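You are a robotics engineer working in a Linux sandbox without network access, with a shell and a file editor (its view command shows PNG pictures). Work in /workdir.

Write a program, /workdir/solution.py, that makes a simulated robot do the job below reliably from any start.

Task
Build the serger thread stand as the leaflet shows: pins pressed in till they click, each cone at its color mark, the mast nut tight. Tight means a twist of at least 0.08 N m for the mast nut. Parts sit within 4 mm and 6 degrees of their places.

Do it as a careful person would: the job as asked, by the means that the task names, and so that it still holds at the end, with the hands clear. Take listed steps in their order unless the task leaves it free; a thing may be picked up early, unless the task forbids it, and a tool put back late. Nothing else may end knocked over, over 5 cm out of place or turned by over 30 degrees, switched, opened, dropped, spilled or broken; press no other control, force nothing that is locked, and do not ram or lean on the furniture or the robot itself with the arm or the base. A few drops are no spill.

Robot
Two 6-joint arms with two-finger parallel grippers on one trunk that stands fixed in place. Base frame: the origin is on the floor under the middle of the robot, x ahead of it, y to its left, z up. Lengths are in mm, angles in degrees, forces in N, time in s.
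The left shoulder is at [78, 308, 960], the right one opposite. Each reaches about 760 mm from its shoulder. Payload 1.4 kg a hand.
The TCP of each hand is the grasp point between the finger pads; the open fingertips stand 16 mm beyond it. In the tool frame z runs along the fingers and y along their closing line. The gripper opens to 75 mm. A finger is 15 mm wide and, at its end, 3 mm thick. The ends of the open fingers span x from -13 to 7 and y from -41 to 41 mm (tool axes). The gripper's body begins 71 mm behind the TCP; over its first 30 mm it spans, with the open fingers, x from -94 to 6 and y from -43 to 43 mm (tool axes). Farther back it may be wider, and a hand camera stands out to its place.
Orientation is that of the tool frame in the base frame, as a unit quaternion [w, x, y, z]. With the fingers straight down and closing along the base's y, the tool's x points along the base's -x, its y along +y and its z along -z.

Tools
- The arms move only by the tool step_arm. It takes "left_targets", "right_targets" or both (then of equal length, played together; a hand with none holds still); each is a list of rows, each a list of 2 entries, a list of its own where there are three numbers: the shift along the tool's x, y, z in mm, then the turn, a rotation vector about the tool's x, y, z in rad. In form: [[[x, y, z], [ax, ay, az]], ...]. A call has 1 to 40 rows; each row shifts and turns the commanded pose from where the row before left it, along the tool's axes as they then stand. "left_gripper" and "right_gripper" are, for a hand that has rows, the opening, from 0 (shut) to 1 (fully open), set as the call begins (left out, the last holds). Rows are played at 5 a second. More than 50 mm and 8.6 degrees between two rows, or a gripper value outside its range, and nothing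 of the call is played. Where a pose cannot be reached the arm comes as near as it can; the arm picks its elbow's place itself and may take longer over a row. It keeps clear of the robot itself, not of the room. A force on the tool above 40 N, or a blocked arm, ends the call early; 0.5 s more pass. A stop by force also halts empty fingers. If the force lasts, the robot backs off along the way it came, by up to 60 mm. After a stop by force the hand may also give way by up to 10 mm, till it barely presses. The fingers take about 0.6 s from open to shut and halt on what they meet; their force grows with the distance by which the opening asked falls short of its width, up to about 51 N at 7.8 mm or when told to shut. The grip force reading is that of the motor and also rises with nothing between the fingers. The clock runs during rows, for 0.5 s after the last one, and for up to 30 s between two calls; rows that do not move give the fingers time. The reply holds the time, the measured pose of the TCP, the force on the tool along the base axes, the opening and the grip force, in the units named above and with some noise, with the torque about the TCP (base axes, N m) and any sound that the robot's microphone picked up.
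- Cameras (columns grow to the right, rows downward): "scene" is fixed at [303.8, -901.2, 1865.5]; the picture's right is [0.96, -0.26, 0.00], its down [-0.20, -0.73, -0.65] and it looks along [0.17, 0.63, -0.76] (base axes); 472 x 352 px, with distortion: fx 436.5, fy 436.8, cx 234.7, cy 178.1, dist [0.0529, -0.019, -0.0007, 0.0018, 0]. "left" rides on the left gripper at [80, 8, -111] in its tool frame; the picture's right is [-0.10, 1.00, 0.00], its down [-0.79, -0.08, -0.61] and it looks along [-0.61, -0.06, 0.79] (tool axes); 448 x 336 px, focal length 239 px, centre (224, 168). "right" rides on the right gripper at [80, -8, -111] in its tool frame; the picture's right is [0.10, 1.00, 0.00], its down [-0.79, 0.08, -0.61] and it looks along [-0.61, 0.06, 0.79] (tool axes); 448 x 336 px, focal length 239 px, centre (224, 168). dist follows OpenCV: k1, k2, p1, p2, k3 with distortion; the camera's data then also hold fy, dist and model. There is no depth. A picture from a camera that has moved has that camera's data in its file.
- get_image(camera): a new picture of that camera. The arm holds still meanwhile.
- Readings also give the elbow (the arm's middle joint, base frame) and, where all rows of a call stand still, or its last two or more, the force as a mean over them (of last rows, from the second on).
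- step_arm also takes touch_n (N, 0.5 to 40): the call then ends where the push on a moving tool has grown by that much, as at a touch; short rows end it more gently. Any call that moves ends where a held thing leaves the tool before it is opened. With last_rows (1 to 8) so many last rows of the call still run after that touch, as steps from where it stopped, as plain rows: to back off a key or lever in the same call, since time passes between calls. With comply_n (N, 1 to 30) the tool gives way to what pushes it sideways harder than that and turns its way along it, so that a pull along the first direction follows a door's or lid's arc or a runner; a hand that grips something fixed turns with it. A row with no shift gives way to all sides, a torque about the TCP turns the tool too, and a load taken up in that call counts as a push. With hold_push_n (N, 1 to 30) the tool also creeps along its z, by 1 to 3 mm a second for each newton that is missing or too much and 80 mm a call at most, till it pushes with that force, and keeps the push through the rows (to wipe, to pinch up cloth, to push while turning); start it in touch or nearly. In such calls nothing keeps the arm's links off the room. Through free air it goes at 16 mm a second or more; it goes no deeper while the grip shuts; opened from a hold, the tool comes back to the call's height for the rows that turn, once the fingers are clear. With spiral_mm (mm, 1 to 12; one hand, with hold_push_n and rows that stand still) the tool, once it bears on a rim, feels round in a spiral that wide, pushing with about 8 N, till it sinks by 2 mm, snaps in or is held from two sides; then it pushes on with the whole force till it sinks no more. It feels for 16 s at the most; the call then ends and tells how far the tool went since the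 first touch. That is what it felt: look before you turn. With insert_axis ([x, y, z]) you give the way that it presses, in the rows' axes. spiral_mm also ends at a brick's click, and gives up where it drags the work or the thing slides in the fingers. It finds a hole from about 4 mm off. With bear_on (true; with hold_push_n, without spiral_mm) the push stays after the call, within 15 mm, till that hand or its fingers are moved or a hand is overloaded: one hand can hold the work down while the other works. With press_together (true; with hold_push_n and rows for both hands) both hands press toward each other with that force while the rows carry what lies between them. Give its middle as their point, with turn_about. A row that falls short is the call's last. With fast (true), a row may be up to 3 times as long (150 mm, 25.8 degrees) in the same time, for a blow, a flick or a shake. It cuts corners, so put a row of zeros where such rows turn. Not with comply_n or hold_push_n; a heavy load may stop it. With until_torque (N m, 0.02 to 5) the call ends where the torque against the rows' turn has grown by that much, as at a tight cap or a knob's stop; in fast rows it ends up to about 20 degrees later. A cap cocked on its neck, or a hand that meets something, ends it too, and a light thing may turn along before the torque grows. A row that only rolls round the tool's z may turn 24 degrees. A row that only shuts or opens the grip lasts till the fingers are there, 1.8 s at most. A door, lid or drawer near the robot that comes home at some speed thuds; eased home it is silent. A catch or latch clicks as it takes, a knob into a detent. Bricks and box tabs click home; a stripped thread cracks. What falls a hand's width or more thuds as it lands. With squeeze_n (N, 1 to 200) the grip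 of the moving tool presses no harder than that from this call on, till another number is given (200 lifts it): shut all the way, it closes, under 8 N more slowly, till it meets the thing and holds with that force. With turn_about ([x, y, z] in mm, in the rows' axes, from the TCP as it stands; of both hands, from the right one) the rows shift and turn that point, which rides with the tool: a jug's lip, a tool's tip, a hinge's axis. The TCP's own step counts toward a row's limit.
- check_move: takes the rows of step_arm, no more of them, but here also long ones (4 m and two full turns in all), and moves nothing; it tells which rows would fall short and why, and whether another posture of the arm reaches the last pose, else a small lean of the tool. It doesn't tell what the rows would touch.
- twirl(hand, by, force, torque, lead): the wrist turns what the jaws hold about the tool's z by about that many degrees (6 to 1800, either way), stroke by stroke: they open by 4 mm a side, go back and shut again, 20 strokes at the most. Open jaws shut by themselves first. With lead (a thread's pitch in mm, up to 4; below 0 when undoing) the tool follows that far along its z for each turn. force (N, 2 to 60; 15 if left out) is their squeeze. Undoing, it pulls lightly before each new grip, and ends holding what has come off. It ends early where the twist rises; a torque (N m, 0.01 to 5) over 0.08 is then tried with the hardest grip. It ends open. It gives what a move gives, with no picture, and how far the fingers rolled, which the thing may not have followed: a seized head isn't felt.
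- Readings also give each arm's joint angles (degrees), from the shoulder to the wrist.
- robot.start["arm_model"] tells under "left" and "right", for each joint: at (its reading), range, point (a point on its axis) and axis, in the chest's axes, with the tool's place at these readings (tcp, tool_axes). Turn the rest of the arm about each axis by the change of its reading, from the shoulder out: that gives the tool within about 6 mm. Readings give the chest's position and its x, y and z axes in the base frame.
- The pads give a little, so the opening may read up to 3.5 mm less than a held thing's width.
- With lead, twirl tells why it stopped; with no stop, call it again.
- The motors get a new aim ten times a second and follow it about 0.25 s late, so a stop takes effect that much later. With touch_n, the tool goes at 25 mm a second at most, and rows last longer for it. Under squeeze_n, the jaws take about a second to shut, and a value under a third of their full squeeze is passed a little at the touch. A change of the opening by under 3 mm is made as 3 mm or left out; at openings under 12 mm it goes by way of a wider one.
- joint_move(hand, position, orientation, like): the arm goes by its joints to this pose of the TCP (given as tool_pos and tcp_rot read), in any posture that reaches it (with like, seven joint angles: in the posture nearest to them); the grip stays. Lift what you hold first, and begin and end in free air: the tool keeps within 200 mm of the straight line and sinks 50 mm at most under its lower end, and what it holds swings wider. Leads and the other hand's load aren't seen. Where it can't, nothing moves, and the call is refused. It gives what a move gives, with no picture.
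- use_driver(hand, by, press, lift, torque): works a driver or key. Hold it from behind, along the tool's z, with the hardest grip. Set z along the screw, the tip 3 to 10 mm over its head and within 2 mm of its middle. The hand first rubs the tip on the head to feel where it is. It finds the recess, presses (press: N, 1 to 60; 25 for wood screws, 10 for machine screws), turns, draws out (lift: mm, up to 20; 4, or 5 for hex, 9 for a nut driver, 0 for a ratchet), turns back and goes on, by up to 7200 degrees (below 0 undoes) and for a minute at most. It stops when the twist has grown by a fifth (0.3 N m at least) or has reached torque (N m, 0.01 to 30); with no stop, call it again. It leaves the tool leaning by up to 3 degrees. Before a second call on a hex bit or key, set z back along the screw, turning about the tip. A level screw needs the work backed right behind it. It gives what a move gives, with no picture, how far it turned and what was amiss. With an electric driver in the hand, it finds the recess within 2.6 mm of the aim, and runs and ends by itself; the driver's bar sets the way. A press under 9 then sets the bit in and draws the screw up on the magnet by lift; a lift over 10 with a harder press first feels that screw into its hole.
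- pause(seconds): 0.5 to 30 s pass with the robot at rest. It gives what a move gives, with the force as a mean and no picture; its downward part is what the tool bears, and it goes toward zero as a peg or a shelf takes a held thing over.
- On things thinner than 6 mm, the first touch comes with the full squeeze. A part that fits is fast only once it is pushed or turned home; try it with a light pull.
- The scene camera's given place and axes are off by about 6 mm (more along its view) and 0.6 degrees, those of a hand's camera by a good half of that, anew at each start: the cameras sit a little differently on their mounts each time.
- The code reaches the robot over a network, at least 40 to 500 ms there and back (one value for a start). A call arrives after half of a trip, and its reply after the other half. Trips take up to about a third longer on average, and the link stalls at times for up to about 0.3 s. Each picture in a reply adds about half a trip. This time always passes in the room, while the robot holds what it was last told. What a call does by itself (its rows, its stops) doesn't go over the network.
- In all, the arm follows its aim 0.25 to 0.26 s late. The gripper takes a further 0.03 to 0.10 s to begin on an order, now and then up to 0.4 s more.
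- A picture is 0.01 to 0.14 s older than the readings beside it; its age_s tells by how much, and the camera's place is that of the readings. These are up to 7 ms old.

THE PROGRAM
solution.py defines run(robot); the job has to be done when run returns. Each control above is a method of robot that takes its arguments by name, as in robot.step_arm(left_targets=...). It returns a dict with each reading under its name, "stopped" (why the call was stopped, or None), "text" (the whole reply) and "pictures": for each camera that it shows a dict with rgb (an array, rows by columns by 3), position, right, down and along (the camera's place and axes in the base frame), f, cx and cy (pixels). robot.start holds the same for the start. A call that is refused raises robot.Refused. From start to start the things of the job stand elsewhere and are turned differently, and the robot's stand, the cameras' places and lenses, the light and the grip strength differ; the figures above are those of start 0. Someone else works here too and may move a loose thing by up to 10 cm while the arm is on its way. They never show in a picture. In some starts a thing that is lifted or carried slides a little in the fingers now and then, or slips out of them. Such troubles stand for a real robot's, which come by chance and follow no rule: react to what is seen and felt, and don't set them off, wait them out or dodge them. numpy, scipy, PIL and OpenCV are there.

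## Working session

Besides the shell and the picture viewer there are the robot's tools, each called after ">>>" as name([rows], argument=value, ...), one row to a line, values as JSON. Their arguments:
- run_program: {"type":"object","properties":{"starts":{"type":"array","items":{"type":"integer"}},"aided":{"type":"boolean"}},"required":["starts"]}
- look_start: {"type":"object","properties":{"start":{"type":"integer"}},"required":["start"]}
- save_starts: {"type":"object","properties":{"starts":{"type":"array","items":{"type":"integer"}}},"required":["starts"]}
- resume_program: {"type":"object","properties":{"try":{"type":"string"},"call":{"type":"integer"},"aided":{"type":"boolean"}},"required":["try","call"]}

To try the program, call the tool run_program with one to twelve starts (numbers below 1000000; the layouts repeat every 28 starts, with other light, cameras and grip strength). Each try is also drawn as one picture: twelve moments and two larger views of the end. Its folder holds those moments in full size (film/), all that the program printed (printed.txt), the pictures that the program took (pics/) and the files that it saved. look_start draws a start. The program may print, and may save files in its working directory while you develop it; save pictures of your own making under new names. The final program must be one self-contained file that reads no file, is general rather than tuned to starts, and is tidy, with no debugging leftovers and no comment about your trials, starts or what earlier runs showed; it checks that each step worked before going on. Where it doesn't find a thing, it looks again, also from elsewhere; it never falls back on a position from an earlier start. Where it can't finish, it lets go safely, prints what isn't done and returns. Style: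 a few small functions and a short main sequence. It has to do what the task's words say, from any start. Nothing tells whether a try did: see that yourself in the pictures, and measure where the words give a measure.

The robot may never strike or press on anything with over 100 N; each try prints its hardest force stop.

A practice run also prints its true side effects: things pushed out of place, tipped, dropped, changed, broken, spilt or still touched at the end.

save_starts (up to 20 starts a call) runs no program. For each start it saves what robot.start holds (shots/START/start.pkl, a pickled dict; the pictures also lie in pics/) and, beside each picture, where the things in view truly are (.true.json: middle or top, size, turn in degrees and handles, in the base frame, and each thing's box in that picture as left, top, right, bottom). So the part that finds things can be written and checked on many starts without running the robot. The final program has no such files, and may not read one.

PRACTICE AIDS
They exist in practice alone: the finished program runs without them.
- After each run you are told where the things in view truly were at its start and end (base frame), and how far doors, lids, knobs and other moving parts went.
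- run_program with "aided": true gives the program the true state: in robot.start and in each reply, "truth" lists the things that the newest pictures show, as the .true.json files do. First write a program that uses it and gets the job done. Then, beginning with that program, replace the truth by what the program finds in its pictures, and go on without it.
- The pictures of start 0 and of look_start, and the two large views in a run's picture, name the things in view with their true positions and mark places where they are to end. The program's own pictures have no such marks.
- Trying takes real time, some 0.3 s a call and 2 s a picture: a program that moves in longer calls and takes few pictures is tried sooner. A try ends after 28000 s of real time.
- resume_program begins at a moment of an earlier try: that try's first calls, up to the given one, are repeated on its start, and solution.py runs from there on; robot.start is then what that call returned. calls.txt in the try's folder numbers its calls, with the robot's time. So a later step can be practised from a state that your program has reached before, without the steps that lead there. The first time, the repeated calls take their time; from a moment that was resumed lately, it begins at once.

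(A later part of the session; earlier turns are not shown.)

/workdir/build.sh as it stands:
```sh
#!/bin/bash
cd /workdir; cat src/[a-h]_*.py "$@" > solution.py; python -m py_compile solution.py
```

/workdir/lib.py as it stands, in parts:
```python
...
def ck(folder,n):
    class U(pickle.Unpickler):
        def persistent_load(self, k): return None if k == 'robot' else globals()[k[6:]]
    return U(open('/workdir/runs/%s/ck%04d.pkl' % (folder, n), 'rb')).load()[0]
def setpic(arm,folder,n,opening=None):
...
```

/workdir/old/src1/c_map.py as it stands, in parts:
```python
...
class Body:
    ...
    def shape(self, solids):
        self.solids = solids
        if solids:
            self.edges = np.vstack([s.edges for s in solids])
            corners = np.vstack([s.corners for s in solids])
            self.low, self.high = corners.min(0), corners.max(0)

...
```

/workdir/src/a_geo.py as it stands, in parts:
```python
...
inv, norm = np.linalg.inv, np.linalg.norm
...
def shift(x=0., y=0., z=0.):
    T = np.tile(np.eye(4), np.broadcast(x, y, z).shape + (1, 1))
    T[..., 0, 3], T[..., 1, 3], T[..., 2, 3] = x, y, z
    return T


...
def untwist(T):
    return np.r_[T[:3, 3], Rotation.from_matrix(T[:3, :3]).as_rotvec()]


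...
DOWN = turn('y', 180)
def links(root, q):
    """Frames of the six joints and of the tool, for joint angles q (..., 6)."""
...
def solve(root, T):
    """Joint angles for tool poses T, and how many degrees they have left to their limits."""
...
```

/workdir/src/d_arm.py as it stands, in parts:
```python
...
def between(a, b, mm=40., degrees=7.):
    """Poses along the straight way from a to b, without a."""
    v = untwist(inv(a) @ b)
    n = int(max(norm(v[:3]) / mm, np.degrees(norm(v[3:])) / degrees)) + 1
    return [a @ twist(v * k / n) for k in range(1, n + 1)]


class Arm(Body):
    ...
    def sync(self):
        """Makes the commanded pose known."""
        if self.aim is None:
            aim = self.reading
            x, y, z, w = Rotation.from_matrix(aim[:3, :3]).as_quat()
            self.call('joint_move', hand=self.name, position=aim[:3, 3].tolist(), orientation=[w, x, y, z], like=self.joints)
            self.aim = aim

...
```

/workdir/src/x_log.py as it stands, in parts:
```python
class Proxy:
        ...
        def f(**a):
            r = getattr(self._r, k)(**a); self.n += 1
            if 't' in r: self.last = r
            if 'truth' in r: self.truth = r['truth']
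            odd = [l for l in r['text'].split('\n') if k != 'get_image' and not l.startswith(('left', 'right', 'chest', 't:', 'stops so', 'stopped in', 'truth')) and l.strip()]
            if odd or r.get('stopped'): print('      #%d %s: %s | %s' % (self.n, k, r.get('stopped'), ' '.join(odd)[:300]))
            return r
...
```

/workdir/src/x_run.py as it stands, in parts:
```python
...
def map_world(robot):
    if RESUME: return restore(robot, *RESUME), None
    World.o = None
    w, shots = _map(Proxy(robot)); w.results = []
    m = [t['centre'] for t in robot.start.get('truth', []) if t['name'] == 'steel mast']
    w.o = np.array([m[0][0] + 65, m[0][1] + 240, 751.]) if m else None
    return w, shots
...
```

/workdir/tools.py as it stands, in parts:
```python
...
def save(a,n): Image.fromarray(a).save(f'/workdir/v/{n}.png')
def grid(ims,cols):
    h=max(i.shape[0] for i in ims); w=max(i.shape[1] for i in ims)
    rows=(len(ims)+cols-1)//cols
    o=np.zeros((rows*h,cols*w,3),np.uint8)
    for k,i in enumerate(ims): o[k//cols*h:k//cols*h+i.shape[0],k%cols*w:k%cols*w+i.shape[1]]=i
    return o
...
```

```bash
cd /workdir && grep -n "" runs/025_start65/printed.txt | sed -n '/look 136 /,/look 152 /p' | cut -c1-250; ls runs/025_start65/pics | tail -3; cat runs/025_start65/pics/$(ls runs/025_start65/pics | grep json | tail -1)
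```

```text
312:  look 136 #578 right tool [ 0.58  1.02  0.22 -0.21  0.11 -0.55] mat 0.29 racks 0.77 base 0.85 | bar m0.60 s118 e1.5 [-0.   -0.68  0.22 -0.18 -0.06 -0.01] | low holder* m0.42 s29 e0.7
313:   seized bar width 19.3 of 20.2 miss [ 0.58 -0.45  1.25 -0.01 -0.09 -0.41]
314:  look 137 #583 right tool [ 0.07  0.14  0.2  -0.04  0.06 -0.13] mat 0.60 racks 0.68 base 0.86 | bar m0.61 s112 e2.2 [ 0.23 -0.01  0.89  0.45 -0.09  0.06] | low holder* m0.44 s15 e0.4 | low holder* m0.25 s29 e0.7
315:  look 138 #585 right tool [ 0.82  0.3   0.51 -0.04  0.25  0.07] mat 0.97 racks 0.84 base 0.90 | extension m0.72 s133 e0.6 [-0.14 -0.05 -0.03  0.    0.08 -0.02] | bar m0.66 s112 e1.5 [ 0.2   0.29 -0.16 -0.06  0.2  -0.08]
316:    hover [-0.  0.] [-0.03 -0.13 23.43 -0.09  0.24  0.2 ] calls 3 trim [-0.24 -1.45  1.42 -1.16  0.04  0.05]
317:  look 139 #590 right tool [0.12 0.05 0.06 0.02 0.11 0.01] mat 0.94 racks 0.87 base 0.89 | extension m0.76 s85 e0.5 [-0.01 -0.01  0.17 -0.07 -0.07 -0.  ] | bar m0.94 s67 e0.7 [-0.08 -1.35 -5.21 -3.04  0.06  0.08]
318:    hover [-0.  0.] [-0.84  0.93 27.81  0.08 -0.2   0.05] calls 3 trim [-0.22 -1.12  1.43 -1.4   0.07 -0.01]
319:    push #594 to 20.0 with 0: [-0.46  1.09 20.88  0.12 -0.23  0.13] F [-0.4  0.3  0.5] open 19.3
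320:    push #595 to 11.0 with 2: [-1.74  1.62 12.94  0.3   0.02  0.31] F [-1.3 -0.2 -2.4] open 19.3
321:    push #596 to 0.0 with 2: [ 0.98  4.86 10.91  1.54 -1.12  0.44] F [-2.1 -0.4  0.1] open 19.3
322:    push #597 to 0.0 with 2: [-1.11  5.55 11.38  1.83 -0.61  0.67] F [-1.7 -0.8  0.3] open 19.3
323:    push #598 to 10.4 with 0: [-0.47  3.12 13.18  0.65 -0.27  0.06] F [ 2.  -0.4  0.1] open 19.3
324:    push #599 to 0.0 with 2: [-0.23  5.89 11.41  1.46 -0.83  0.66] F [-1.7 -0.4  0.2] open 19.3
325:    push #600 to 10.4 with 0: [-1.33  2.31 16.31  1.08 -0.14  0.56] F [-4.4  0.1 -0.3] open 19.3
326:    push #601 to 0.0 with 2: [ 0.76 -0.08  0.77 -0.16  0.2   0.19] F [-2.3 -0.5 -1.2] open 19.3
327:    push #602 to 0.0 with 8: [0.74 0.07 0.05 0.03 0.02 0.21] F [ 0.  -0.6 -0.4] open 19.3
328:  look 140 #605 right tool [ 0.24  0.11  0.19 -0.    0.14  0.01] mat 0.96 racks 0.80 base 0.90 | bar m0.87 s163 e0.7 [-0.17 -0.5   0.08  0.18  0.03  0.43]
329:CHECKPOINT 605 step 16 t 1116.8
330:  look 141 #608 right tool [ 0.4   0.43 -0.34 -0.12  0.05 -0.04] mat 0.89 racks 0.84
331:  look 142 #610 right tool [-0.69  0.01 -0.09 -0.06 -0.15  0.18] mat 0.91 racks 0.85 base 0.84
332:  look 143 #612 right tool [-0.32  0.47 -0.26 -0.17 -0.08  0.06] mat 0.56 racks 0.84 base 0.84 | low holder* m0.41 s39 e0.4 | low holder* m0.31 s39 e0.2
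333:  look 144 #614 right tool [-0.19 -0.91 -0.33  0.22 -0.23  0.26] mat 0.98 racks 0.80 base 0.72 | low holder* m0.30 s17 e0.4 | low holder* m0.32 s30 e0.2
334: locate nut dark True [1.12 1.11 0.96] [-133. -357.    8.] axis [-0.  0.  1.] e0.7
335:  look 145 #617 right tool [-0.21 -0.91 -0.49  0.24 -0.25  0.17] mat 0.97 racks 0.77 base 0.72 | low holder* m0.20 s14 e0.4 | low holder* m0.42 s30 e0.2
336:  look 146 #619 right tool [ 0.12 -0.62 -0.64  0.22 -0.18  0.12] mat 1.00 racks 0.76 base 0.67 | low holder* m0.18 s13 e0.4 | low holder* m0.42 s11 e0.2
337:  look 147 #621 right tool [ 0.13 -0.04 -0.04 -0.   -0.02  0.01] mat 1.00 racks 0.78 base 0.69 | low holder* m0.13 s13 e0.4 | low holder* m0.35 s11 e0.2
338: locate nut dark True [1.16 1.15 1.07] [-134. -356.    7.] axis [-0.01  0.02  1.  ] e1.6
339:    bore 0.11
340:    bore 0.11
341:    bore 0.11
342: fetch nut [-134. -356.   -1.] score 0.65 right at [-1.  5. 20.] dir [ 0.13 -0.48 -0.87] w 27 ->  
343:  look 148 #625 right tool [-0.05 -0.58 -0.1   0.12 -0.04 -0.01] mat 0.96 racks 0.69 base 0.72 | nut m0.83 s63 e1.6 [-0.02 -0.59 -0.73 -0.54 -0.22  0.22] | low holder* m0.23 s14 e0.4 | low holder* m0.25 s12 e0.6 | low holder* m0.31 s31 e0.2
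344:  look 149 #628 right tool [ 0.23  0.85 -0.   -0.4  -0.03  0.37] mat 0.25 racks 0.82 base 0.75 | nut m0.80 s63 e0.5 [ 0.19 -0.56  0.94 -0.04  0.2  -0.15] | low holder* m0.34 s35 e0.4
345:  look 150 #633 right tool [-0.13  0.04  0.09 -0.17 -0.21  0.11] mat 0.93 racks 0.75 base 0.83 | nut m0.76 s42 e0.7 [ 0.31 -0.08 -0.07 -0.01 -0.19 -0.1 ]
346:  look 151 #638 right tool [-0.15  0.37  0.62 -0.19 -0.21  0.14] mat 0.90 racks 0.77 base 0.65 | nut m0.85 s72 e0.5 [-0.1   0.06  0.37 -0.05  0.27  0.03] | low holder* m0.37 s16 e0.4 | low holder* m0.36 s13 e0.6
347:Trouble: missed the nut
348:  look 152 #648 right tool [-0.  0. -0.  0. -0.  0.] 
994_left.png
996_left.json
996_left.png
{"position": [211.0, 495.2, 1187.3], "right": [-0.1597, 0.9588, 0.2351], "down": [0.6531, -0.0759, 0.7535], "along": [0.7402, 0.2739, -0.6141], "f": 239.1, "cx": 224.0, "cy": 168.0, "age_s": 0.037}
```

```bash
cd /workdir && cat > t22.py <<'E'
from lib import *
import sys
folder=sys.argv[1]; w=ck(folder,int(sys.argv[2]))
fs=sorted([f for f in glob.glob('/workdir/runs/%s/pics/*.json'%folder) if '/000_' not in f and 'true' not in f],key=lambda f:int(f.split('/')[-1].split('_')[0]))
for n in range(int(sys.argv[3]),int(sys.argv[4])):
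    arm=w.arms['right' in fs[n]]; setpic(arm,folder,n)
    fr=links(arm.root,arm.q)
    print(n,arm.name,'tool',arm.reading[:3,3].round(),'z',arm.reading[:3,2],'cam',(arm.reading@arm.camera.local)[:3,3].round(),'q',arm.q.round(),'elbow',fr[2][:3,3].round(),'wrist',fr[3][:3,3].round())
E
python t22.py 025_start65 19 138 153; python t22.py 025_start63 19 56 70
```

```text
56 left tool [ 340. -223.  785.] z [ 0.58 -0.6  -0.55] cam [ 253. -120.  778.] q [-66.  53.   1. -19.  17. -11.] elbow [ 155.   90. 1119.] wrist [235. -85. 955.]
57 left tool [ 340. -222.  819.] z [ 0.58 -0.6  -0.54] cam [ 253. -119.  812.] q [-66.  48.   2. -15.  17. -11.] elbow [ 149.  103. 1136.] wrist [234. -83. 989.]
58 left tool [509. 185. 903.] z [ 0.8  -0.22 -0.56] cam [384. 232. 899.] q [-14.  13.  35. -14.  -1.   3.] elbow [ 139.  280. 1217.] wrist [ 341.  228. 1075.]
59 left tool [511. 184. 884.] z [ 0.8  -0.22 -0.55] cam [385. 231. 878.] q [-14.  16.  37. -20.  -1.   3.] elbow [ 151.  277. 1213.] wrist [ 340.  228. 1053.]
60 left tool [468. 196. 827.] z [ 0.81 -0.22 -0.55] cam [342. 242. 820.] q [-14.  20.  52. -38.  -1.   3.] elbow [ 166.  273. 1208.] wrist [297. 240. 995.]
61 right tool [ 385. -413. 1043.] z [ 0.07 -0.2  -0.98] cam [ 294. -403. 1152.] q [-12.  22. -25.  87. -10. -15.] elbow [ 174. -325. 1206.] wrist [ 409. -376. 1282.]
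62 right tool [ 386. -415. 1044.] z [ 0.08 -0.2  -0.98] cam [ 294. -404. 1153.] q [-13.  22. -26.  87. -10. -15.] elbow [ 174. -325. 1205.] wrist [ 408. -378. 1283.]
63 right tool [ 270. -136.  788.] z [ 0.23  0.31 -0.92] cam [ 169. -199.  866.] q [30.  9. 56.  4.  9. 16.] elbow [ 113. -269. 1221.] wrist [ 250. -191. 1024.]
64 right tool [167. -74. 878.] z [ 0.32  0.24 -0.91] cam [  51. -105.  955.] q [ 63. -16.  53.  31. -10.  63.] elbow [  35. -348. 1213.] wrist [ 142. -143. 1113.]
65 right tool [ 246.  195. 1168.] z [ 0.68  0.51 -0.52] cam [ 116.  135. 1161.] q [ 76.  30. -52.  60. -33.  51.] elbow [  97. -152. 1188.] wrist [ 147.   48. 1334.]
66 right tool [  80.  150. 1226.] z [ 0.5   0.8  -0.33] cam [ -12.   48. 1187.] q [ 97.   3. -19.  40. -37.  38.] elbow [  56. -266. 1224.] wrist [  27.  -49. 1348.]
67 right tool [  80.  150. 1226.] z [ 0.5   0.8  -0.33] cam [ -12.   48. 1187.] q [ 97.   3. -19.  40. -37.  38.] elbow [  56. -266. 1224.] wrist [  27.  -49. 1348.]
68 right tool [  80.  150. 1226.] z [ 0.5   0.8  -0.33] cam [ -12.   48. 1187.] q [ 97.   3. -19.  40. -37.  38.] elbow [  56. -266. 1224.] wrist [  27.  -49. 1348.]
69 left tool [326. 304. 942.] z [ 0.21  0.02 -0.98] cam [ 225.  307. 1031.] q [ 1. -3. 25. 55.  1. -2.] elbow [  68.  300. 1224.] wrist [ 318.  302. 1186.]Traceback (most recent call last):
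  File "/workdir/t22.py", line 3, in <module>
    folder=sys.argv[1]; w=ck(folder,int(sys.argv[2]))
                          ~~^^^^^^^^^^^^^^^^^^^^^^^^^
  File "/workdir/lib.py", line 7, in ck
    return U(open('/workdir/runs/%s/ck%04d.pkl' % (folder, n), 'rb')).load()[0]
             ~~~~^^^^^^^^^^^^^^^^^^^^^^^^^^^^^^^^^^^^^^^^^^^^^^^^^^^
FileNotFoundError: [Errno 2] No such file or directory: '/workdir/runs/025_start65/ck0019.pkl'
```

```bash
cd /workdir && mkdir -p old/src4 && cp src/*.py old/src4/ && cat > src/x_chk.py <<'E'

def run(robot):
    np.set_printoptions(precision=1, suppress=True, linewidth=200)
    world, shots = map_world(robot)
    arm = world.arms[1]
    arm.sync()
    def rows_to(T):
        poses = [arm.aim] + between(arm.aim, T)
        rows = [untwist(inv(a) @ b) for a, b in zip(poses, poses[1:])]
        return [[[float(v) for v in row[:3]], [float(v) for v in row[3:]]] for row in rows]
    T = shift(260, -100, 900) @ DOWN
    r = robot.check_move(right_targets=rows_to(T)); print({k: v for k, v in r.items() if k != 'pictures'})
    T = shift(330, -100, 1000) @ DOWN
    r = robot.check_move(right_targets=rows_to(T)); print({k: v for k, v in r.items() if k != 'pictures'})
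    for z in (850, 900, 950, 1000, 1050, 1100):
        for y in (-400, -300, -200, -100, 0):
            out = []
            for x in (160, 200, 240, 280):
                T = shift(x, y, z) @ DOWN
                q, room = solve(arm.root, T)
                v = untwist(inv(arm.aim) @ T)
                t = robot.check_move(right_targets=[[v[:3].tolist(), v[3:].tolist()]])['text']
                out.append('%d(%.0f):%s' % (x, room, t[:0] if 'short' not in t else t[:130].replace('\n', ' ')))
            print(z, y, out)
    T = shift(170, -100, 900) @ DOWN
    r = robot.step_arm(right_targets=rows_to(T)); print({k: v for k, v in r.items() if k != 'pictures'})
    r = robot.step_arm(right_targets=[[[0, 0, -40], [0, 0, 0]]] * 2); print(r['text'])
E
./build.sh src/x_chk.py
```

```text
(no output)
```

>>> run_program(starts=[0], aided=true)

```text
start 0: the program ran to its end; ended at 30 s after 125 calls; force stops 0; side effects: none; picture: runs/026_start0/film.png
truly, at the start (base frame, mm): cone holder middle [580.0, -275.0, 768.0], turned -90.0 degrees; serger cone middle [688.0, 341.0, 803.0], turned -170.0 degrees; cone holder middle [406.0, -315.0, 768.0], turned -63.0 degrees; serger cone middle [575.0, 325.0, 803.0], turned -90.0 degrees; cone holder middle [670.0, -275.0, 768.0], turned -90.0 degrees; serger cone middle [665.0, 233.0, 803.0], turned -90.0 degrees; cone holder middle [671.0, -379.0, 768.0], turned -176.0 degrees; serger cone middle [575.0, 233.0, 803.0], turned -90.0 degrees; steel mast middle [500.0, -260.0, 806.0], turned -90.0 degrees; mast extension middle [500.0, -320.0, 807.0], turned -90.0 degrees; thread guide bar middle [447.0, -44.0, 757.0], turned 79.0 degrees; spool pin middle [495.0, 345.0, 799.0], turned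 -90.0 degrees; spool pin middle [495.0, 299.0, 799.0], turned -90.0 degrees; spool pin middle [495.0, 253.0, 799.0], turned -90.0 degrees; spool pin middle [495.0, 207.0, 799.0], turned -90.0 degrees; mast nut middle [520.0, -449.0, 754.0], turned 36.0 degrees
truly, at the end (base frame, mm): cone holder middle [580.0, -275.0, 768.0], turned -90.0 degrees; serger cone middle [688.0, 341.0, 803.0], turned -170.0 degrees; cone holder middle [406.0, -315.0, 768.0], turned -63.0 degrees; serger cone middle [575.0, 325.0, 803.0], turned -90.0 degrees; cone holder middle [670.0, -275.0, 768.0], turned -90.0 degrees; serger cone middle [665.0, 233.0, 803.0], turned -90.0 degrees; cone holder middle [671.0, -379.0, 768.0], turned -176.0 degrees; serger cone middle [575.0, 233.0, 803.0], turned -90.0 degrees; steel mast middle [500.0, -260.0, 806.0], turned -90.0 degrees; mast extension middle [500.0, -320.0, 807.0], turned -90.0 degrees; thread guide bar middle [447.0, -44.0, 757.0], turned 79.0 degrees; spool pin middle [495.0, 345.0, 799.0], turned -90.0 degrees; spool pin middle [495.0, 299.0, 799.0], turned -90.0 degrees; spool pin middle [495.0, 253.0, 799.0], turned -90.0 degrees; spool pin middle [495.0, 207.0, 799.0], turned -90.0 degrees; mast nut middle [520.0, -449.0, 754.0], turned 36.0 degrees
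, 'foot_top_z': [751.0, 856.0]}, {'name': 'cone holder', 'centre': [670.0, -275.0, 768.0], 'size': [58.0, 55.0, 34.0], 'yaw': -90.0, 'tilt': 0, 'foot_top_z': [751.0, 785.0]}, {'name': 'serger cone', 'centre': [665.0, 233.0, 803.0], 'size': [56.0, 53.0, 105.0], 'yaw': -90.0, 'tilt': 0, 'foot_top_z': [751.0, 856.0]}, {'name': 'cone holder', 'centre': [671.0, -379.0, 768.0], 'size': [58.0, 55.0, 34.0], 'yaw': -176.0, 'tilt': 0, 'foot_top_z': [751.0, 785.0]}, {'name': 'serger cone', 'centre': [575.0, 233.0, 803.0], 'size': [56.0, 53.0, 105.0], 'yaw': -90.0, 'tilt': 0, 'foot_top_z': [751.0, 856.0]}, {'name': 'steel mast', 'centre': [500.0, -260.0, 806.0], 'size': [19.0, 19.0, 110.0], 'yaw': -90.0, 'tilt': 0, 'foot_top_z': [751.0, 861.0]}, {'name': 'mast extension', 'centre': [500.0, -320.0, 807.0], 'size': [20.0, 20.0, 112.0], 'yaw': -90.0, 'tilt': 0, 'foot_top_z': [751.0, 863.0]}, {'name': 'thread guide bar', 'centre': [447.0, -44.0, 757.0], 'size': [304.0, 20.0, 12.0], 'yaw': 79.0, 'tilt': 0, 'foot_top_z': [751.0, 763.0]}, {'name': 'spool pin', 'centre': [495.0, 345.0, 799.0], 'size': [12.0, 12.0, 92.0], 'yaw': -90.0, 'tilt': 0, 'foot_top_z': [753.0, 845.0]}, {'name': 'spool pin', 'centre': [495.0, 299.0, 799.0], 'size': [12.0, 12.0, 92.0], 'yaw': -90.0, 'tilt': 0, 'foot_top_z': [753.0, 845.0]}, {'name': 'spool pin', 'centre': [495.0, 253.0, 799.0], 'size': [12.0, 12.0, 92.0], 'yaw': -90.0, 'tilt': 0, 'foot_top_z': [753.0, 845.0]}, {'name': 'spool pin', 'centre': [495.0, 207.0, 799.0], 'size': [12.0, 12.0, 92.0], 'yaw': -90.0, 'tilt': 0, 'foot_top_z': [753.0, 845.0]}, {'name': 'mast nut', 'centre': [520.0, -449.0, 754.0], 'size': [27.0, 27.0, 16.0], 'yaw': 36.0, 'tilt': 35, 'foot_top_z': [737.0, 772.0]}]}
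t: 29.9
left_tool_pos: [289.5, 417.4, 973.4]
left_tcp_rot: [-0.002, 0.0, 1.0, 0.007]
left_contact_force: [0.1, -0.3, 0.6]
left_wrist_torque: [0.01, 0.02, 0.03]
left_opening: 75.0
left_finger_force: 0.0
left_joint angles: [-22.8, 5.4, 0.0, 100.5, 74.0, 90.8, -22.8]
left_elbow: [101.0, 317.0, 1223.0]
right_tool_pos: [169.0, -100.4, 977.3]
right_tcp_rot: [-0.004, -0.002, 1.0, -0.001]
right_contact_force: [-0.5, -0.9, -3.3]
right_wrist_torque: [0.08, 0.02, 0.01]
right_opening: 75.0
right_finger_force: 0.0
right_joint angles: [52.3, -4.1, 0.0, 109.3, 75.2, 89.6, 52.1]
right_elbow: [61.1, -299.1, 1222.9]
right joints allow a turn about the tool's z of: [60.0, -180.0]
chest position: [0.1, 0.1, 959.9]
chest axes: [[1.0, 0.0, 0.0], [0.0, 1.0, 0.0], [0.0, 0.0, 1.0]]
```

```bash
cd /workdir && sed -e "s/'truth': .*//" runs/026_start0/printed.txt | cut -c1-700 | head -48
```

```text
{'stopped': None, 'text': 'every row is in reach', 'every row is in reach': '', 
{'stopped': None, 'text': 'every row is in reach', 'every row is in reach': '', 
850 -400 ["160(30):right hand would fall short: row 1 (row 1: the arm would meet the robot's body; short by 21.0 mm and 0.0 degrees; no clear posture", '200(37):', '240(44):', '280(43):']
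850 -300 ["160(25):right hand would fall short: row 1 (row 1: the arm would meet the robot's body; short by 72.0 mm and 0.0 degrees; no clear posture", "200(32):right hand would fall short: row 1 (row 1: the arm would meet the robot's body; short by 35.0 mm and 0.0 degrees; no clear posture", '240(40):', '280(43):']
850 -200 ["160(30):right hand would fall short: row 1 (row 1: the arm would meet the robot's body; short by 15.0 mm and 0.0 degrees; no clear posture", '200(37):', '240(44):', '280(43):']
850 -100 ["160(44):right hand would fall short: row 1 (row 1: the arm would meet the robot's body; short by 17.0 mm and 0.0 degrees; no clear posture", '200(43):', '240(42):', '280(40):']
850 0 ["160(40):right hand would fall short: row 1 (row 1: the arm would meet the robot's body; short by 20.0 mm and 0.0 degrees; no clear posture", '200(38):', '240(36):', '280(33):']
900 -400 ['160(28):', '200(30):', '240(31):', '280(31):']
900 -300 ["160(24):right hand would fall short: row 1 (row 1: the arm would meet the robot's body; short by 44.0 mm and 0.0 degrees; no clear posture", "200(28):right hand would fall short: row 1 (row 1: the arm would meet the robot's body; short by 12.0 mm and 0.0 degrees; no clear posture", '240(31):', '280(31):']
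900 -200 ['160(28):', '200(30):', '240(31):', '280(31):']
900 -100 ['160(31):', '200(31):', '240(30):', '280(29):']
900 0 ['160(29):', '200(27):', '240(26):', '280(23):']
950 -400 ['160(15):', '200(18):', '240(19):', '280(19):']
950 -300 ["160(12):right hand would fall short: row 1 (row 1: the arm would meet the robot's body; short by 3.0 mm and 0.0 degrees; no clear posture ", '200(16):', '240(18):', '280(19):']
950 -200 ['160(15):', '200(18):', '240(19):', '280(19):']
950 -100 ['160(19):', '200(19):', '240(19):', '280(18):']
950 0 ['160(18):', '200(17):', '240(15):', '280(12):']
1000 -400 ['160(4):', '200(6):', '240(8):', '280(8):']
1000 -300 ['160(1):', '200(5):', '240(7):', '280(8):']
1000 -200 ['160(4):', '200(6):', '240(8):', '280(8):']
1000 -100 ['160(8):', '200(8):', '240(8):', '280(6):']
1000 0 ['160(6):', '200(5):', '240(3):', '280(-0):']
1050 -400 ['160(-7):right hand would fall short: row 1 (row 1: joint 4 at its end (1 is at the shoulder); short by 79.0 mm and 0.0 degrees; no clear p', '200(-5):right hand would fall short: row 1 (row 1: joint 4 at its end (1 is at the shoulder); short by 58.0 mm and 0.0 degrees; no clear p', '240(-4):right hand would fall short: row 1 (row 1: joint 4 at its end (1 is at the shoulder); short by 44.0 mm and 0.0 degrees; no clear p', '280(-4):right hand would fall short: row 1 (row 1: joint 4 at its end (1 is at the shoulder); short by 40.0 mm and 0.0 degrees; no clear p']
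1050 -300 ['160(-9):right hand would fall short: row 1 (row 1: joint 4 at its end (1 is at the shoulder); short by 64.0 mm and 0.0 degrees; no clear p', '200(-6):right hand would fall short: row 1 (row 1: joint 4 at its end (1 is at the shoulder); short by 45.0 mm and 0.0 degrees; no clear p', '240(-4):right hand would fall short: row 1 (row 1: joint 4 at its end (1 is at the shoulder); short by 31.0 mm and 0.0 degrees; no clear p', '280(-3):right hand would fall short: row 1 (row 1: joint 4 at its end (1 is at the shoulder); short by 22.0 mm and 0.0 degrees; no clear p']
1050 -200 ['160(-7):right hand would fall short: row 1 (row 1: joint 4 at its end (1 is at the shoulder); short by 49.0 mm and 0.0 degrees; no clear p', '200(-5):right hand would fall short: row 1 (row 1: joint 4 at its end (1 is at the shoulder); short by 34.0 mm and 0.0 degrees; no clear p', '240(-4):right hand would fall short: row 1 (row 1: joint 4 at its end (1 is at the shoulder); short by 21.0 mm and 0.0 degrees; no clear p', '280(-4):right hand would fall short: row 1 (row 1: joint 4 at its end (1 is at the shoulder); short by 20.0 mm and 0.0 degrees; no clear p']
1050 -100 ['160(-4):right hand would fall short: row 1 (row 1: joint 4 at its end (1 is at the shoulder); short by 42.0 mm and 0.0 degrees; no clear p', '200(-4):right hand would fall short: row 1 (row 1: joint 4 at its end (1 is at the shoulder); short by 35.0 mm and 0.0 degrees; no clear p', '240(-4):right hand would fall short: row 1 (row 1: joint 4 at its end (1 is at the shoulder); short by 32.0 mm and 0.0 degrees; no clear p', '280(-6):right hand would fall short: row 1 (row 1: joint 4 at its end (1 is at the shoulder); short by 38.0 mm and 0.0 degrees; no clear p']
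1050 0 ['160(-6):right hand would fall short: row 1 (row 1: joint 4 at its end (1 is at the shoulder); short by 60.0 mm and 0.0 degrees; no clear p', '200(-8):right hand would fall short: row 1 (row 1: joint 4 at its end (1 is at the shoulder); short by 66.0 mm and 0.0 degrees; no clear p', '240(-11):right hand would fall short: row 1 (row 1: joint 4 at its end (1 is at the shoulder); short by 74.0 mm and 0.0 degrees; no clear p', '280(-16):right hand would fall short: row 1 (row 1: joint 4 at its end (1 is at the shoulder); short by 90.0 mm and 0.0 degrees; no clear p']
1100 -400 ['160(-18):right hand would fall short: row 1 (row 1: joint 4 at its end (1 is at the shoulder); short by 150.0 mm and 0.0 degrees; no clear ', '200(-16):right hand would fall short: row 1 (row 1: joint 4 at its end (1 is at the shoulder); short by 133.0 mm and 0.0 degrees; no clear ', '240(-16):right hand would fall short: row 1 (row 1: joint 4 at its end (1 is at the shoulder); short by 123.0 mm and 0.0 degrees; no clear ', '280(-16):right hand would fall short: row 1 (row 1: joint 4 at its end (1 is at the shoulder); short by 120.0 mm and 0.0 degrees; no clear ']
1100 -300 ['160(-20):right hand would fall short: row 1 (row 1: joint 4 at its end (1 is at the shoulder); short by 121.0 mm and 0.0 degrees; no clear ', '200(-17):right hand would fall short: row 1 (row 1: joint 4 at its end (1 is at the shoulder); short by 102.0 mm and 0.0 degrees; no clear ', '240(-16):right hand would fall short: row 1 (row 1: joint 4 at its end (1 is at the shoulder); short by 90.0 mm and 0.0 degrees; no clear p', '280(-16):right hand would fall short: row 1 (row 1: joint 4 at its end (1 is at the shoulder); short by 86.0 mm and 0.0 degrees; no clear p']
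1100 -200 ['160(-18):right hand would fall short: row 1 (row 1: joint 4 at its end (1 is at the shoulder); short by 108.0 mm and 0.0 degrees; no clear ', '200(-16):right hand would fall short: row 1 (row 1: joint 4 at its end (1 is at the shoulder); short by 92.0 mm and 0.0 degrees; no clear p', '240(-16):right hand would fall short: row 1 (row 1: joint 4 at its end (1 is at the shoulder); short by 80.0 mm and 0.0 degrees; no clear p', '280(-16):right hand would fall short: row 1 (row 1: joint 4 at its end (1 is at the shoulder); short by 74.0 mm and 0.0 degrees; no clear p']
1100 -100 ['160(-16):right hand would fall short: row 1 (row 1: joint 4 at its end (1 is at the shoulder); short by 121.0 mm and 0.0 degrees; no clear ', '200(-16):right hand would fall short: row 1 (row 1: joint 4 at its end (1 is at the shoulder); short by 108.0 mm and 0.0 degrees; no clear ', '240(-17):right hand would fall short: row 1 (row 1: joint 4 at its end (1 is at the shoulder); short by 103.0 mm and 0.0 degrees; no clear ', '280(-21):right hand would fall short: row 1 (row 1: joint 4 at its end (1 is at the shoulder); short by 99.0 mm and 0.0 degrees; no clear p']
1100 0 ['160(-21):right hand would fall short: row 1 (row 1: joint 4 at its end (1 is at the shoulder); short by 157.0 mm and 0.0 degrees; no clear ', '200(-25):right hand would fall short: row 1 (row 1: joint 4 at its end (1 is at the shoulder); short by 151.0 mm and 0.0 degrees; no clear ', '240(-35):right hand would fall short: row 1 (row 1: joint 4 at its end (1 is at the shoulder); short by 149.0 mm and 0.0 degrees; no clear ', '280(-33):right hand would fall short: row 1 (row 1: joint 4 at its end (1 is at the shoulder); short by 148.0 mm and 0.0 degrees; no clear ']
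{'stopped': None, 'text': "t: 28.8\nleft_tool_pos: [289.4, 417.5, 973.4]\nleft_tcp_rot: [-0.002, 0.0, 1.0, 0.007]\nleft_contact_force: [0.3, 0.3, -0.4]\nleft_wrist_torque: [0.0, 0.0, 0.0]\nleft_opening: 75.0\nleft_finger_force: 0.1\nleft_joint angles: [-22.8, 5.4, 0.0, 100.5, 74.0, 90.8, -22.8]\nleft_elbow: [101.0, 317.0, 1223.0]\nright_tool_pos: [169.7, -98.5, 900.5]\nright_tcp_rot: [-0.002, -0.002, 1.0, 0.003]\nright_contact_force: [1.3, 0.6, 2.5]\nright_wrist_torque: [0.02, 0.07, 0.09]\nright_opening: 75.0\nright_finger_force: 0.0\nright_joint angles: [52.5, -1.1, 0.0, 124.1, 56.9, 89.7, 52.3]\nright_elbow: [69.1, -287.9, 1224.0]\nright joints allow a turn about the tool's z of: [60.0, -1
t: 29.9
left_tool_pos: [289.5, 417.4, 973.4]
left_tcp_rot: [-0.002, 0.0, 1.0, 0.007]
left_contact_force: [0.1, -0.3, 0.6]
left_wrist_torque: [0.01, 0.02, 0.03]
left_opening: 75.0
left_finger_force: 0.0
left_joint angles: [-22.8, 5.4, 0.0, 100.5, 74.0, 90.8, -22.8]
left_elbow: [101.0, 317.0, 1223.0]
right_tool_pos: [169.0, -100.4, 977.3]
right_tcp_rot: [-0.004, -0.002, 1.0, -0.001]
right_contact_force: [-0.5, -0.9, -3.3]
right_wrist_torque: [0.08, 0.02, 0.01]
right_opening: 75.0
right_finger_force: 0.0
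```

View /workdir/runs/026_start0/film.png

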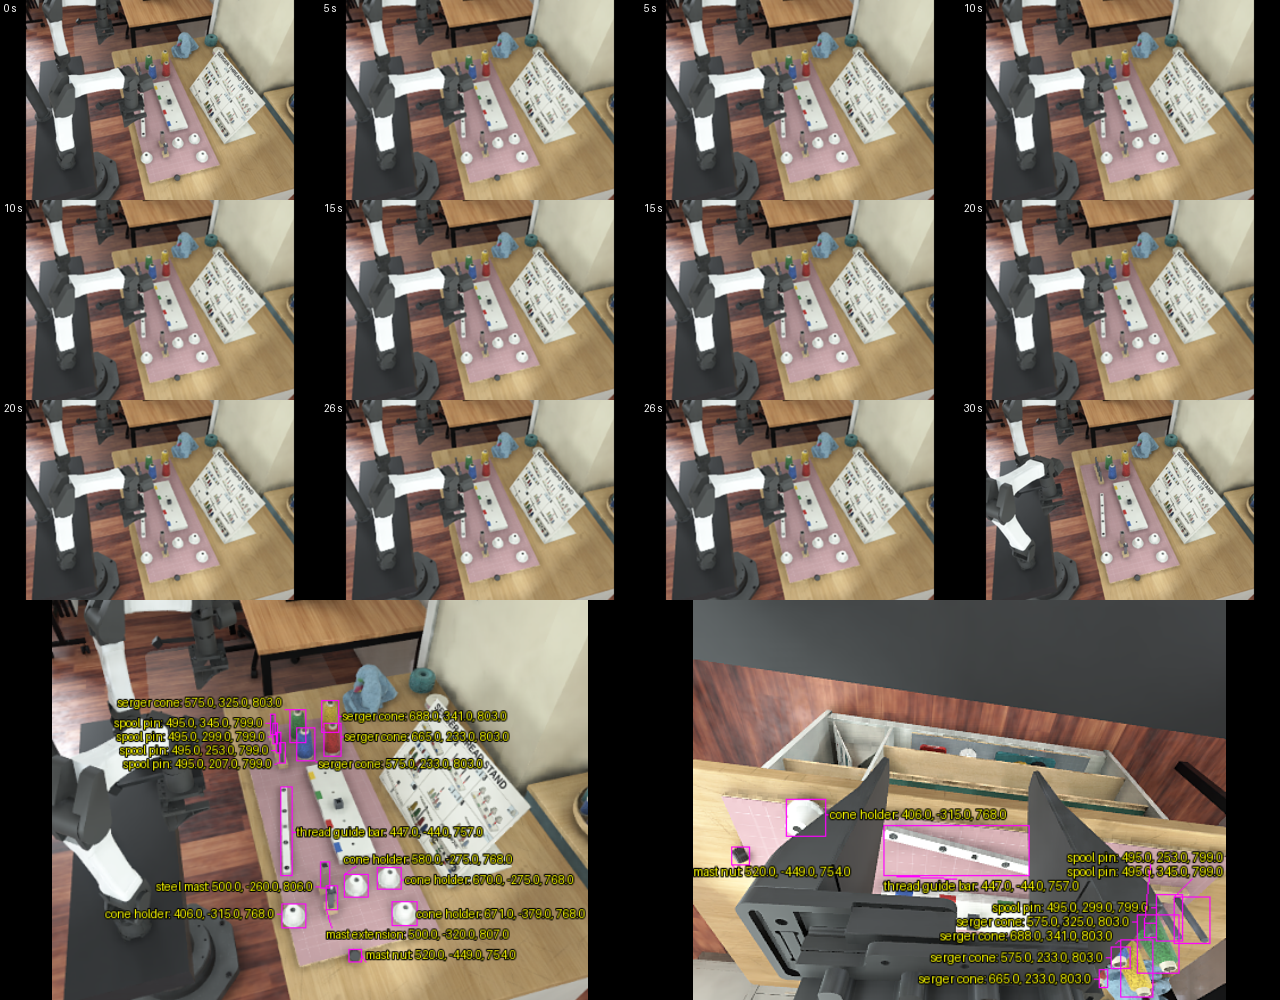

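```bash
cd /workdir && for s in 61 68 72 74 78 80; do python brief.py 025_start$s nut | tr -d '\n' | sed -e 's/   */ /g' -e 's/#[0-9]* step_arm: stopped in row [0-9]* ([a-z]* hand): //g' | cut -c1-1500; echo; done
```

```text
== runs/025_start61 nut 0.75 r w27: o169 2@0 3@1 [o173] NO FIT [o173] Trouble: cannot make out the scene round the nut [o173] strokes left at [-8. 0. 17.] dir [ 0.74 0. -0.67] w 27 90 (5.4 -3.1) -0.02 (5.0 -7.3) 0.03 0.00 (4.4 -8.5) -0.03 0.02 (3.9 -8.4) 0.03 0.06 (3.5 -8.5) 0.06 -0.01 (2.9 -8.2) 0.07 0.04 (2.4 -8.1) -0.01 -0.04 (1.8 -6.0) 0.01x2 (1.5 -2.2) 0.06 0.03 (1.0 -5.9) 0.02x2 (0.5 -5.6) 0.01 0.05 (0.1 -6.8) -0.01 0.04 (-0.3 -7.6) -0.05 0.06 (-0.9 -2.0) 0.38 [o187] the held thing left the tool; the commanded pose is now the meas (-1.0 -0.0) [o188] the held thing left the tool; the commanded pose is now the meas 0.42 (-1.1 0.5) 0.40 [o190] NO FIT (-1.1 0.5) [o191] NO FIT (-1.1 0.5) (1.7 -12.8) (-0.9 -3.0) [o193] The stand is built.

== runs/025_start68 nut 0.66 r w27: o158 2@-0 3@-1 [o162] strokes left at [-8. -2. 17.] dir [ 0.72 0.19 -0.67] w 27 90 (6.3 -1.9) 0.06 (6.0 -6.9) 0.00 0.06 (5.5 -7.5) 0.03 0.01 (4.8 -7.9) 0.03 0.00 (4.4 -7.9) 0.04 0.03 (3.8 -7.7) 0.03 0.06 (3.4 -7.8) 0.05 -0.01 (2.9 -7.3) 0.01 0.03 (2.4 -7.4) -0.03 0.06 (2.0 -7.6) 0.01 0.03 (1.5 -7.5) 0.01 0.03 (0.9 -7.9) -0.01 0.03 (0.5 -7.1) 0.03 -0.01 (0.0 -7.7) 0.17x2 (-0.3 -12.4) (-0.4 -4.4) (-0.4 -1.5) (-0.3 -1.0) [o180] The stand is built.

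== runs/025_start72 nut 0.76 r w27: o251 2@5x11 2@4 2@6 2@5x6 2@6 2@5x4 [o261] Trouble: the nut does not go on 2@5x10 2@6 2@5 2@6 2@5x7 2@6 2@5x3 [o270] Trouble: the nut does not go on 2@5x8 2@6 2@5x4 2@6 2@5 2@6 2@5x4 2@6 2@5x3 [o279] Trouble: the nut does not go on 2@5x16 2@6 2@5 2@6 2@5x5 [o288] Trouble: the nut does not go on 2@5x11 2@6 2@5 2@6 2@5x10 [o297] Trouble: the nut does not go on 2@6 2@5x4 2@6 2@5x5 2@6x2 2@5x2 2@8x3 2@5x5 2@1 3@1 [o307] strokes right at [ 0. 0. 10.] dir [ 0.5 0.86 -0.1 ] w 27 90 (5.9 -0.0) -0.01 (6.2 -3.6) 0.07 0.10 (6.2 -6.1) 0.03 0.07 (5.9 -7.6) 0.02 0.03 (5.4 -6.8) 0.03 0.04 (5.1 -7.2) 0.07 0.06 (4.7 -6.8) 0.06 0.09 (4.2 -7.7) 0.06 0.02 (4.0 -7.9) -0.02 0.11 (3.6 -6.9) 0.02 0.09 (3.2 -6.7) 0.04 0.02 (2.7 -6.5) 0.02 0.06 (2.0 -7.9) 0.01 0.03 (1.9 -7.3) 0.12 0.13 (1.5 -2.4) 0.15 0.20 [o323] NO FIT (1.5 -2.4) [o324] NO FIT (1.5 -2.4) (5.0 -6.9) (6.1 -6.5) 0.15 0.22 (1.7 -1.3) 0.22 0.15 (1.0 -1.0) 0.18x2 [o329] NO FIT (1.0 -1.0) [o330] NO FIT (1.0 -1.0) [o331] NO FIT (1.0 -1.0) (0.9 -1.6) [o332] The stand is built.

== runs/025_start74 nut 0.73 r w27: o151 2@3x24 [o161] Trouble: the nut does not go on 2@3x4 2@-0 3@0 [o165] strokes right at [-2. -8. 17.] dir [ 0.19 0.72 -0.67] w 27 90 (5.6 2.2) 0.04 (5.6 -3.3) -0.02 0.05 (5.2 -6.0) 0.01 0.00 (4.5 -6.4) -0.02 0.01 (4.0 -6.9) 0.01 0.06 (3.5 -7.9) 0.00x2 (3.1 -8.7) 0.02 0.05 (2.6 -7.9) 0.01 0.03 (2.0 -8.5) 0.03 0.06 (1.5 -9.0) -0.01 0.03 (1.0 -9.2) 0.03 0.00 (0.4 -7.8) 0.06 0.12 (-0.2 -7.5) 0.04 -0.01 (-0.8 -8.2) 0.27 0.30 (-0.5 -13.6) (-0.5 -9.0) (-0.2 -2.1) (-0.4 -2.1) [o183] The stand is built.

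== runs/025_start78 nut 0.75 r w27: o160 2@5 2@4 2@5x22 [o170] Trouble: the nut does not go on 2@6 2@5x20 2@6 2@5x2 [o179] Trouble: the nut does not go on 2@5x3 2@6x2 2@5x2 2@6 2@5 2@6x2 2@2 3@2 [o185] strokes left at [-7. -2. 18.] dir [ 0.65 0.17 -0.74] w 27 90 (6.2 -2.4) 0.08 (5.0 -6.1) 0.07x2 (4.2 -6.5) 0.01 0.00 (3.6 -6.8) 0.01x2 (3.1 -7.1) 0.02 0.00 (2.7 -7.0) 0.03 0.05 (2.0 -7.7) 0.03 0.05 (1.9 -8.1) 0.03 0.02 (1.5 -7.6) 0.02x2 (0.8 -8.3) 0.07 0.06 (0.4 -7.9) 0.07 0.06 (-0.2 -7.7) 0.04 0.01 (-0.6 -7.8) 0.02 0.08 (-1.1 -8.2) 0.29 0.41 (-0.2 -16.6) (-0.4 -9.5) (-0.5 -2.0) (-0.7 -1.6) [o203] The stand is built.

== runs/025_start80 nut 0.29 r> w27: o172 o177 2@-0 3@-1 [o181] strokes left at [-9. -5. 14.] dir [ 0.79 0.46 -0.41] w 27 90 (6.3 0.1) 0.00 (6.3 -5.6) 0.01 0.07 (5.6 -5.1) 0.04 0.10 (5.2 -5.8) 0.04 0.00 (4.6 -7.0) 0.05 0.04 (4.0 -7.6) 0.07 0.04 (3.5 -8.4) 0.08 0.03 (3.0 -9.5) 0.05 0.01 (2.5 -9.1) 0.14 0.01 (2.1 -9.3) 0.05 0.04 (1.5 -9.6) 0.03 0.05 (0.9 -10.9) 0.07 0.04 (0.5 -10.7) 0.05 0.07 (0.4 -9.0) [o195] the held thing left the tool; the commanded pose is now the meas 0.21 (0.3 -1.7) 0.21 (-0.5 -11.3) (-0.6 -9.5) (0.0 -6.8) (0.8 -6.2) 0.22 (0.4 -10.6) (0.7 -6.3) (0.8 -1.5) (0.7 -1.9) [o204] The stand is built.
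```

```bash
cd /workdir && grep -h -A1 -E "look (172|173|174|189|190) " runs/025_start61/printed.txt | cut -c1-330; grep -h -E "look (322|323|324|325|329) " runs/025_start72/printed.txt | cut -c1-330; grep -h -E "look ([0-9]) " runs/025_start71/printed.txt | cut -c1-200; python - <<'E'
from tools import *
import glob
ims=[np.array(Image.open(f'runs/025_start{s}/o{i:03d}.jpg')) for s,i in ((61,173),(61,190),(72,322),(72,323),(71,4),(71,5))]
g=grid(ims,3); g=cv2.resize(g,None,fx=1800/g.shape[1],fy=1800/g.shape[1],interpolation=cv2.INTER_AREA); save(g,'a')
E
```

```text
  look 172 #685 right tool [-1.23 -0.67  0.26  0.13 -0.17 -0.01]  | extension m0.75 s126 e0.5 [-0.12 -0.12 -0.11  0.07 -0.13  0.11] | nut m0.78 s73 e2.8 [ 0.15 -0.01  0.2  -0.08  0.39  0.  ]
    hover [-0.  0.] [ 0.15  0.16  6.98 -0.03 -0.    0.04] calls 3 trim [ 0.1   0.    0.   -0.69  0.03  0.02]
--
  look 173 #694 right tool [ 0. -0.  0. -0.  0. -0.]  | nut m0.78 s73 e0.7 [ 0. -0. -0.  0. -0. -0.]
  NO FIT
--
  look 174 #701 left tool [-0.58  0.35 -0.28 -0.02 -0.07 -0.02]  | nut m0.73 s63 e1.4 [ 0.37 -0.59 -0.3   0.05  0.55  0.02] | bar m0.89 s411 e0.6 [-0.39 -0.41 -0.09  0.01 -0.13 -3.23]
    top: nut [ 45.96  -0.45 219.18] bar [ 45.28  -0.15 201.44] heading -3.1
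--
  look 189 #904 left tool [-1.21  1.08 -0.01 -0.1  -0.1  -0.1 ]  | nut m0.75 s53 e3.3 [-0.19 -0.62 -0.08  0.13  0.01  0.02] | bar m0.89 s341 e1.2 [ 0.02 -0.58 -0.01  0.12 -0.08  0.46] | low extension* m0.41 s111 e1.0
    top: nut [ 47.97  -1.11 212.73] bar [ 45.06  -0.66 201.42] heading 0.5
--
  look 190 #909 left tool [ 0.  0.  0.  0. -0.  0.]  | nut m0.75 s53 e6.1 [ 0. -0.  0.  0.  0.  0.] | bar m0.89 s341 e3.9 [ 0.  0.  0. -0. -0.  0.] | low extension* m0.41 s111 e3.5
  NO FIT
  look 322 #1852 right tool [-0.13  0.8   0.52 -0.11 -0.01  0.  ]  | nut m0.45 s38 e4.1 [ 0.23 -0.17 -0.35 -0.22  0.33 -0.12] | bar m0.77 s238 e3.2 [-0.51 -0.26 -0.07  0.04  0.37  4.88]
  look 323 #1861 right tool [ 0.  0. -0.  0.  0.  0.]  | nut m0.45 s38 e11.8 [ 0. -0.  0. -0. -0.  0.] | bar m0.77 s238 e10.0 [0. 0. 0. 0. 0. 0.]
  look 324 #1863 right tool [ 0.  0. -0.  0. -0. -0.]  | nut m0.45 s38 e11.9 [ 0. -0.  0. -0. -0.  0.] | bar m0.77 s238 e10.0 [0. 0. 0. 0. 0. 0.]
  look 325 #1865 right tool [ 1.24 -1.89  1.75  0.28  0.07 -0.23]  | nut m0.54 s35 e10.2 [-4.72 -0.38  3.37  0.19 -0.09  0.03] | bar m0.74 s288 e3.8 [-8.31 -0.81 -0.2  -1.45 -3.6  -4.56] | low extension* m0.44 s121 e7.4
  look 329 #1904 right tool [ 0. -0.  0.  0. -0.  0.]  | nut m0.46 s38 e11.5 [ 0.  0.  0. -0. -0. -0.] | bar m0.77 s241 e9.8 [ 0.  0.  0. -0. -0.  0.]
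  look 0 #5 left tool [-1.3   1.25 -0.11 -0.48 -0.54 -0.17] mat 0.79 racks 0.88 base 0.93
  look 1 #7 left tool [ 0.46  2.15  4.86 -0.11 -0.06  0.06] mat 0.76 racks 0.61 base 0.86
  look 2 #9 left tool [ 0.59 -0.03 -0.69  0.05 -0.02 -0.07] mat 0.85 base 0.75
  look 3 #11 left tool [-2.97 -2.25  1.22  0.2  -0.04 -0.05] mat 0.80 racks 0.96 base 0.79
  look 4 #14 right tool [ 0.  0. -0.  0. -0.  0.] mat 0.80 racks 0.96 base 0.79
  look 5 #16 right tool [ 0.  0.  0. -0. -0. -0.] mat 0.80 racks 0.96 base 0.79
  look 6 #18 right tool [12.5  24.4  12.45 -2.16  1.85 -0.51] mat 0.34 base 0.58 | low mast m0.21 s67 e0.6
  look 7 #20 right tool [0. 0. 0. 0. 0. 0.] mat 0.34 base 0.58 | low mast m0.21 s67 e0.6
  look 8 #24 left tool [-0.5  -0.12 -0.29  0.13 -0.07 -0.04] mat 0.96 racks 1.00 base 0.96 | pin m0.48 s56 e0.4 [-0.02 -0.02  0.03 -0.04 -0.05  0.  ] | low nut m0.31 s34 e790.7
  look 9 #26 left tool [-0.51  0.16 -0.72  0.08 -0.03  0.04] mat 0.74 racks 0.81 base 0.94 | pin m0.66 s77 e0.4 [-0.02  0.08  0.02  0.11 -0.03  0.  ]
```

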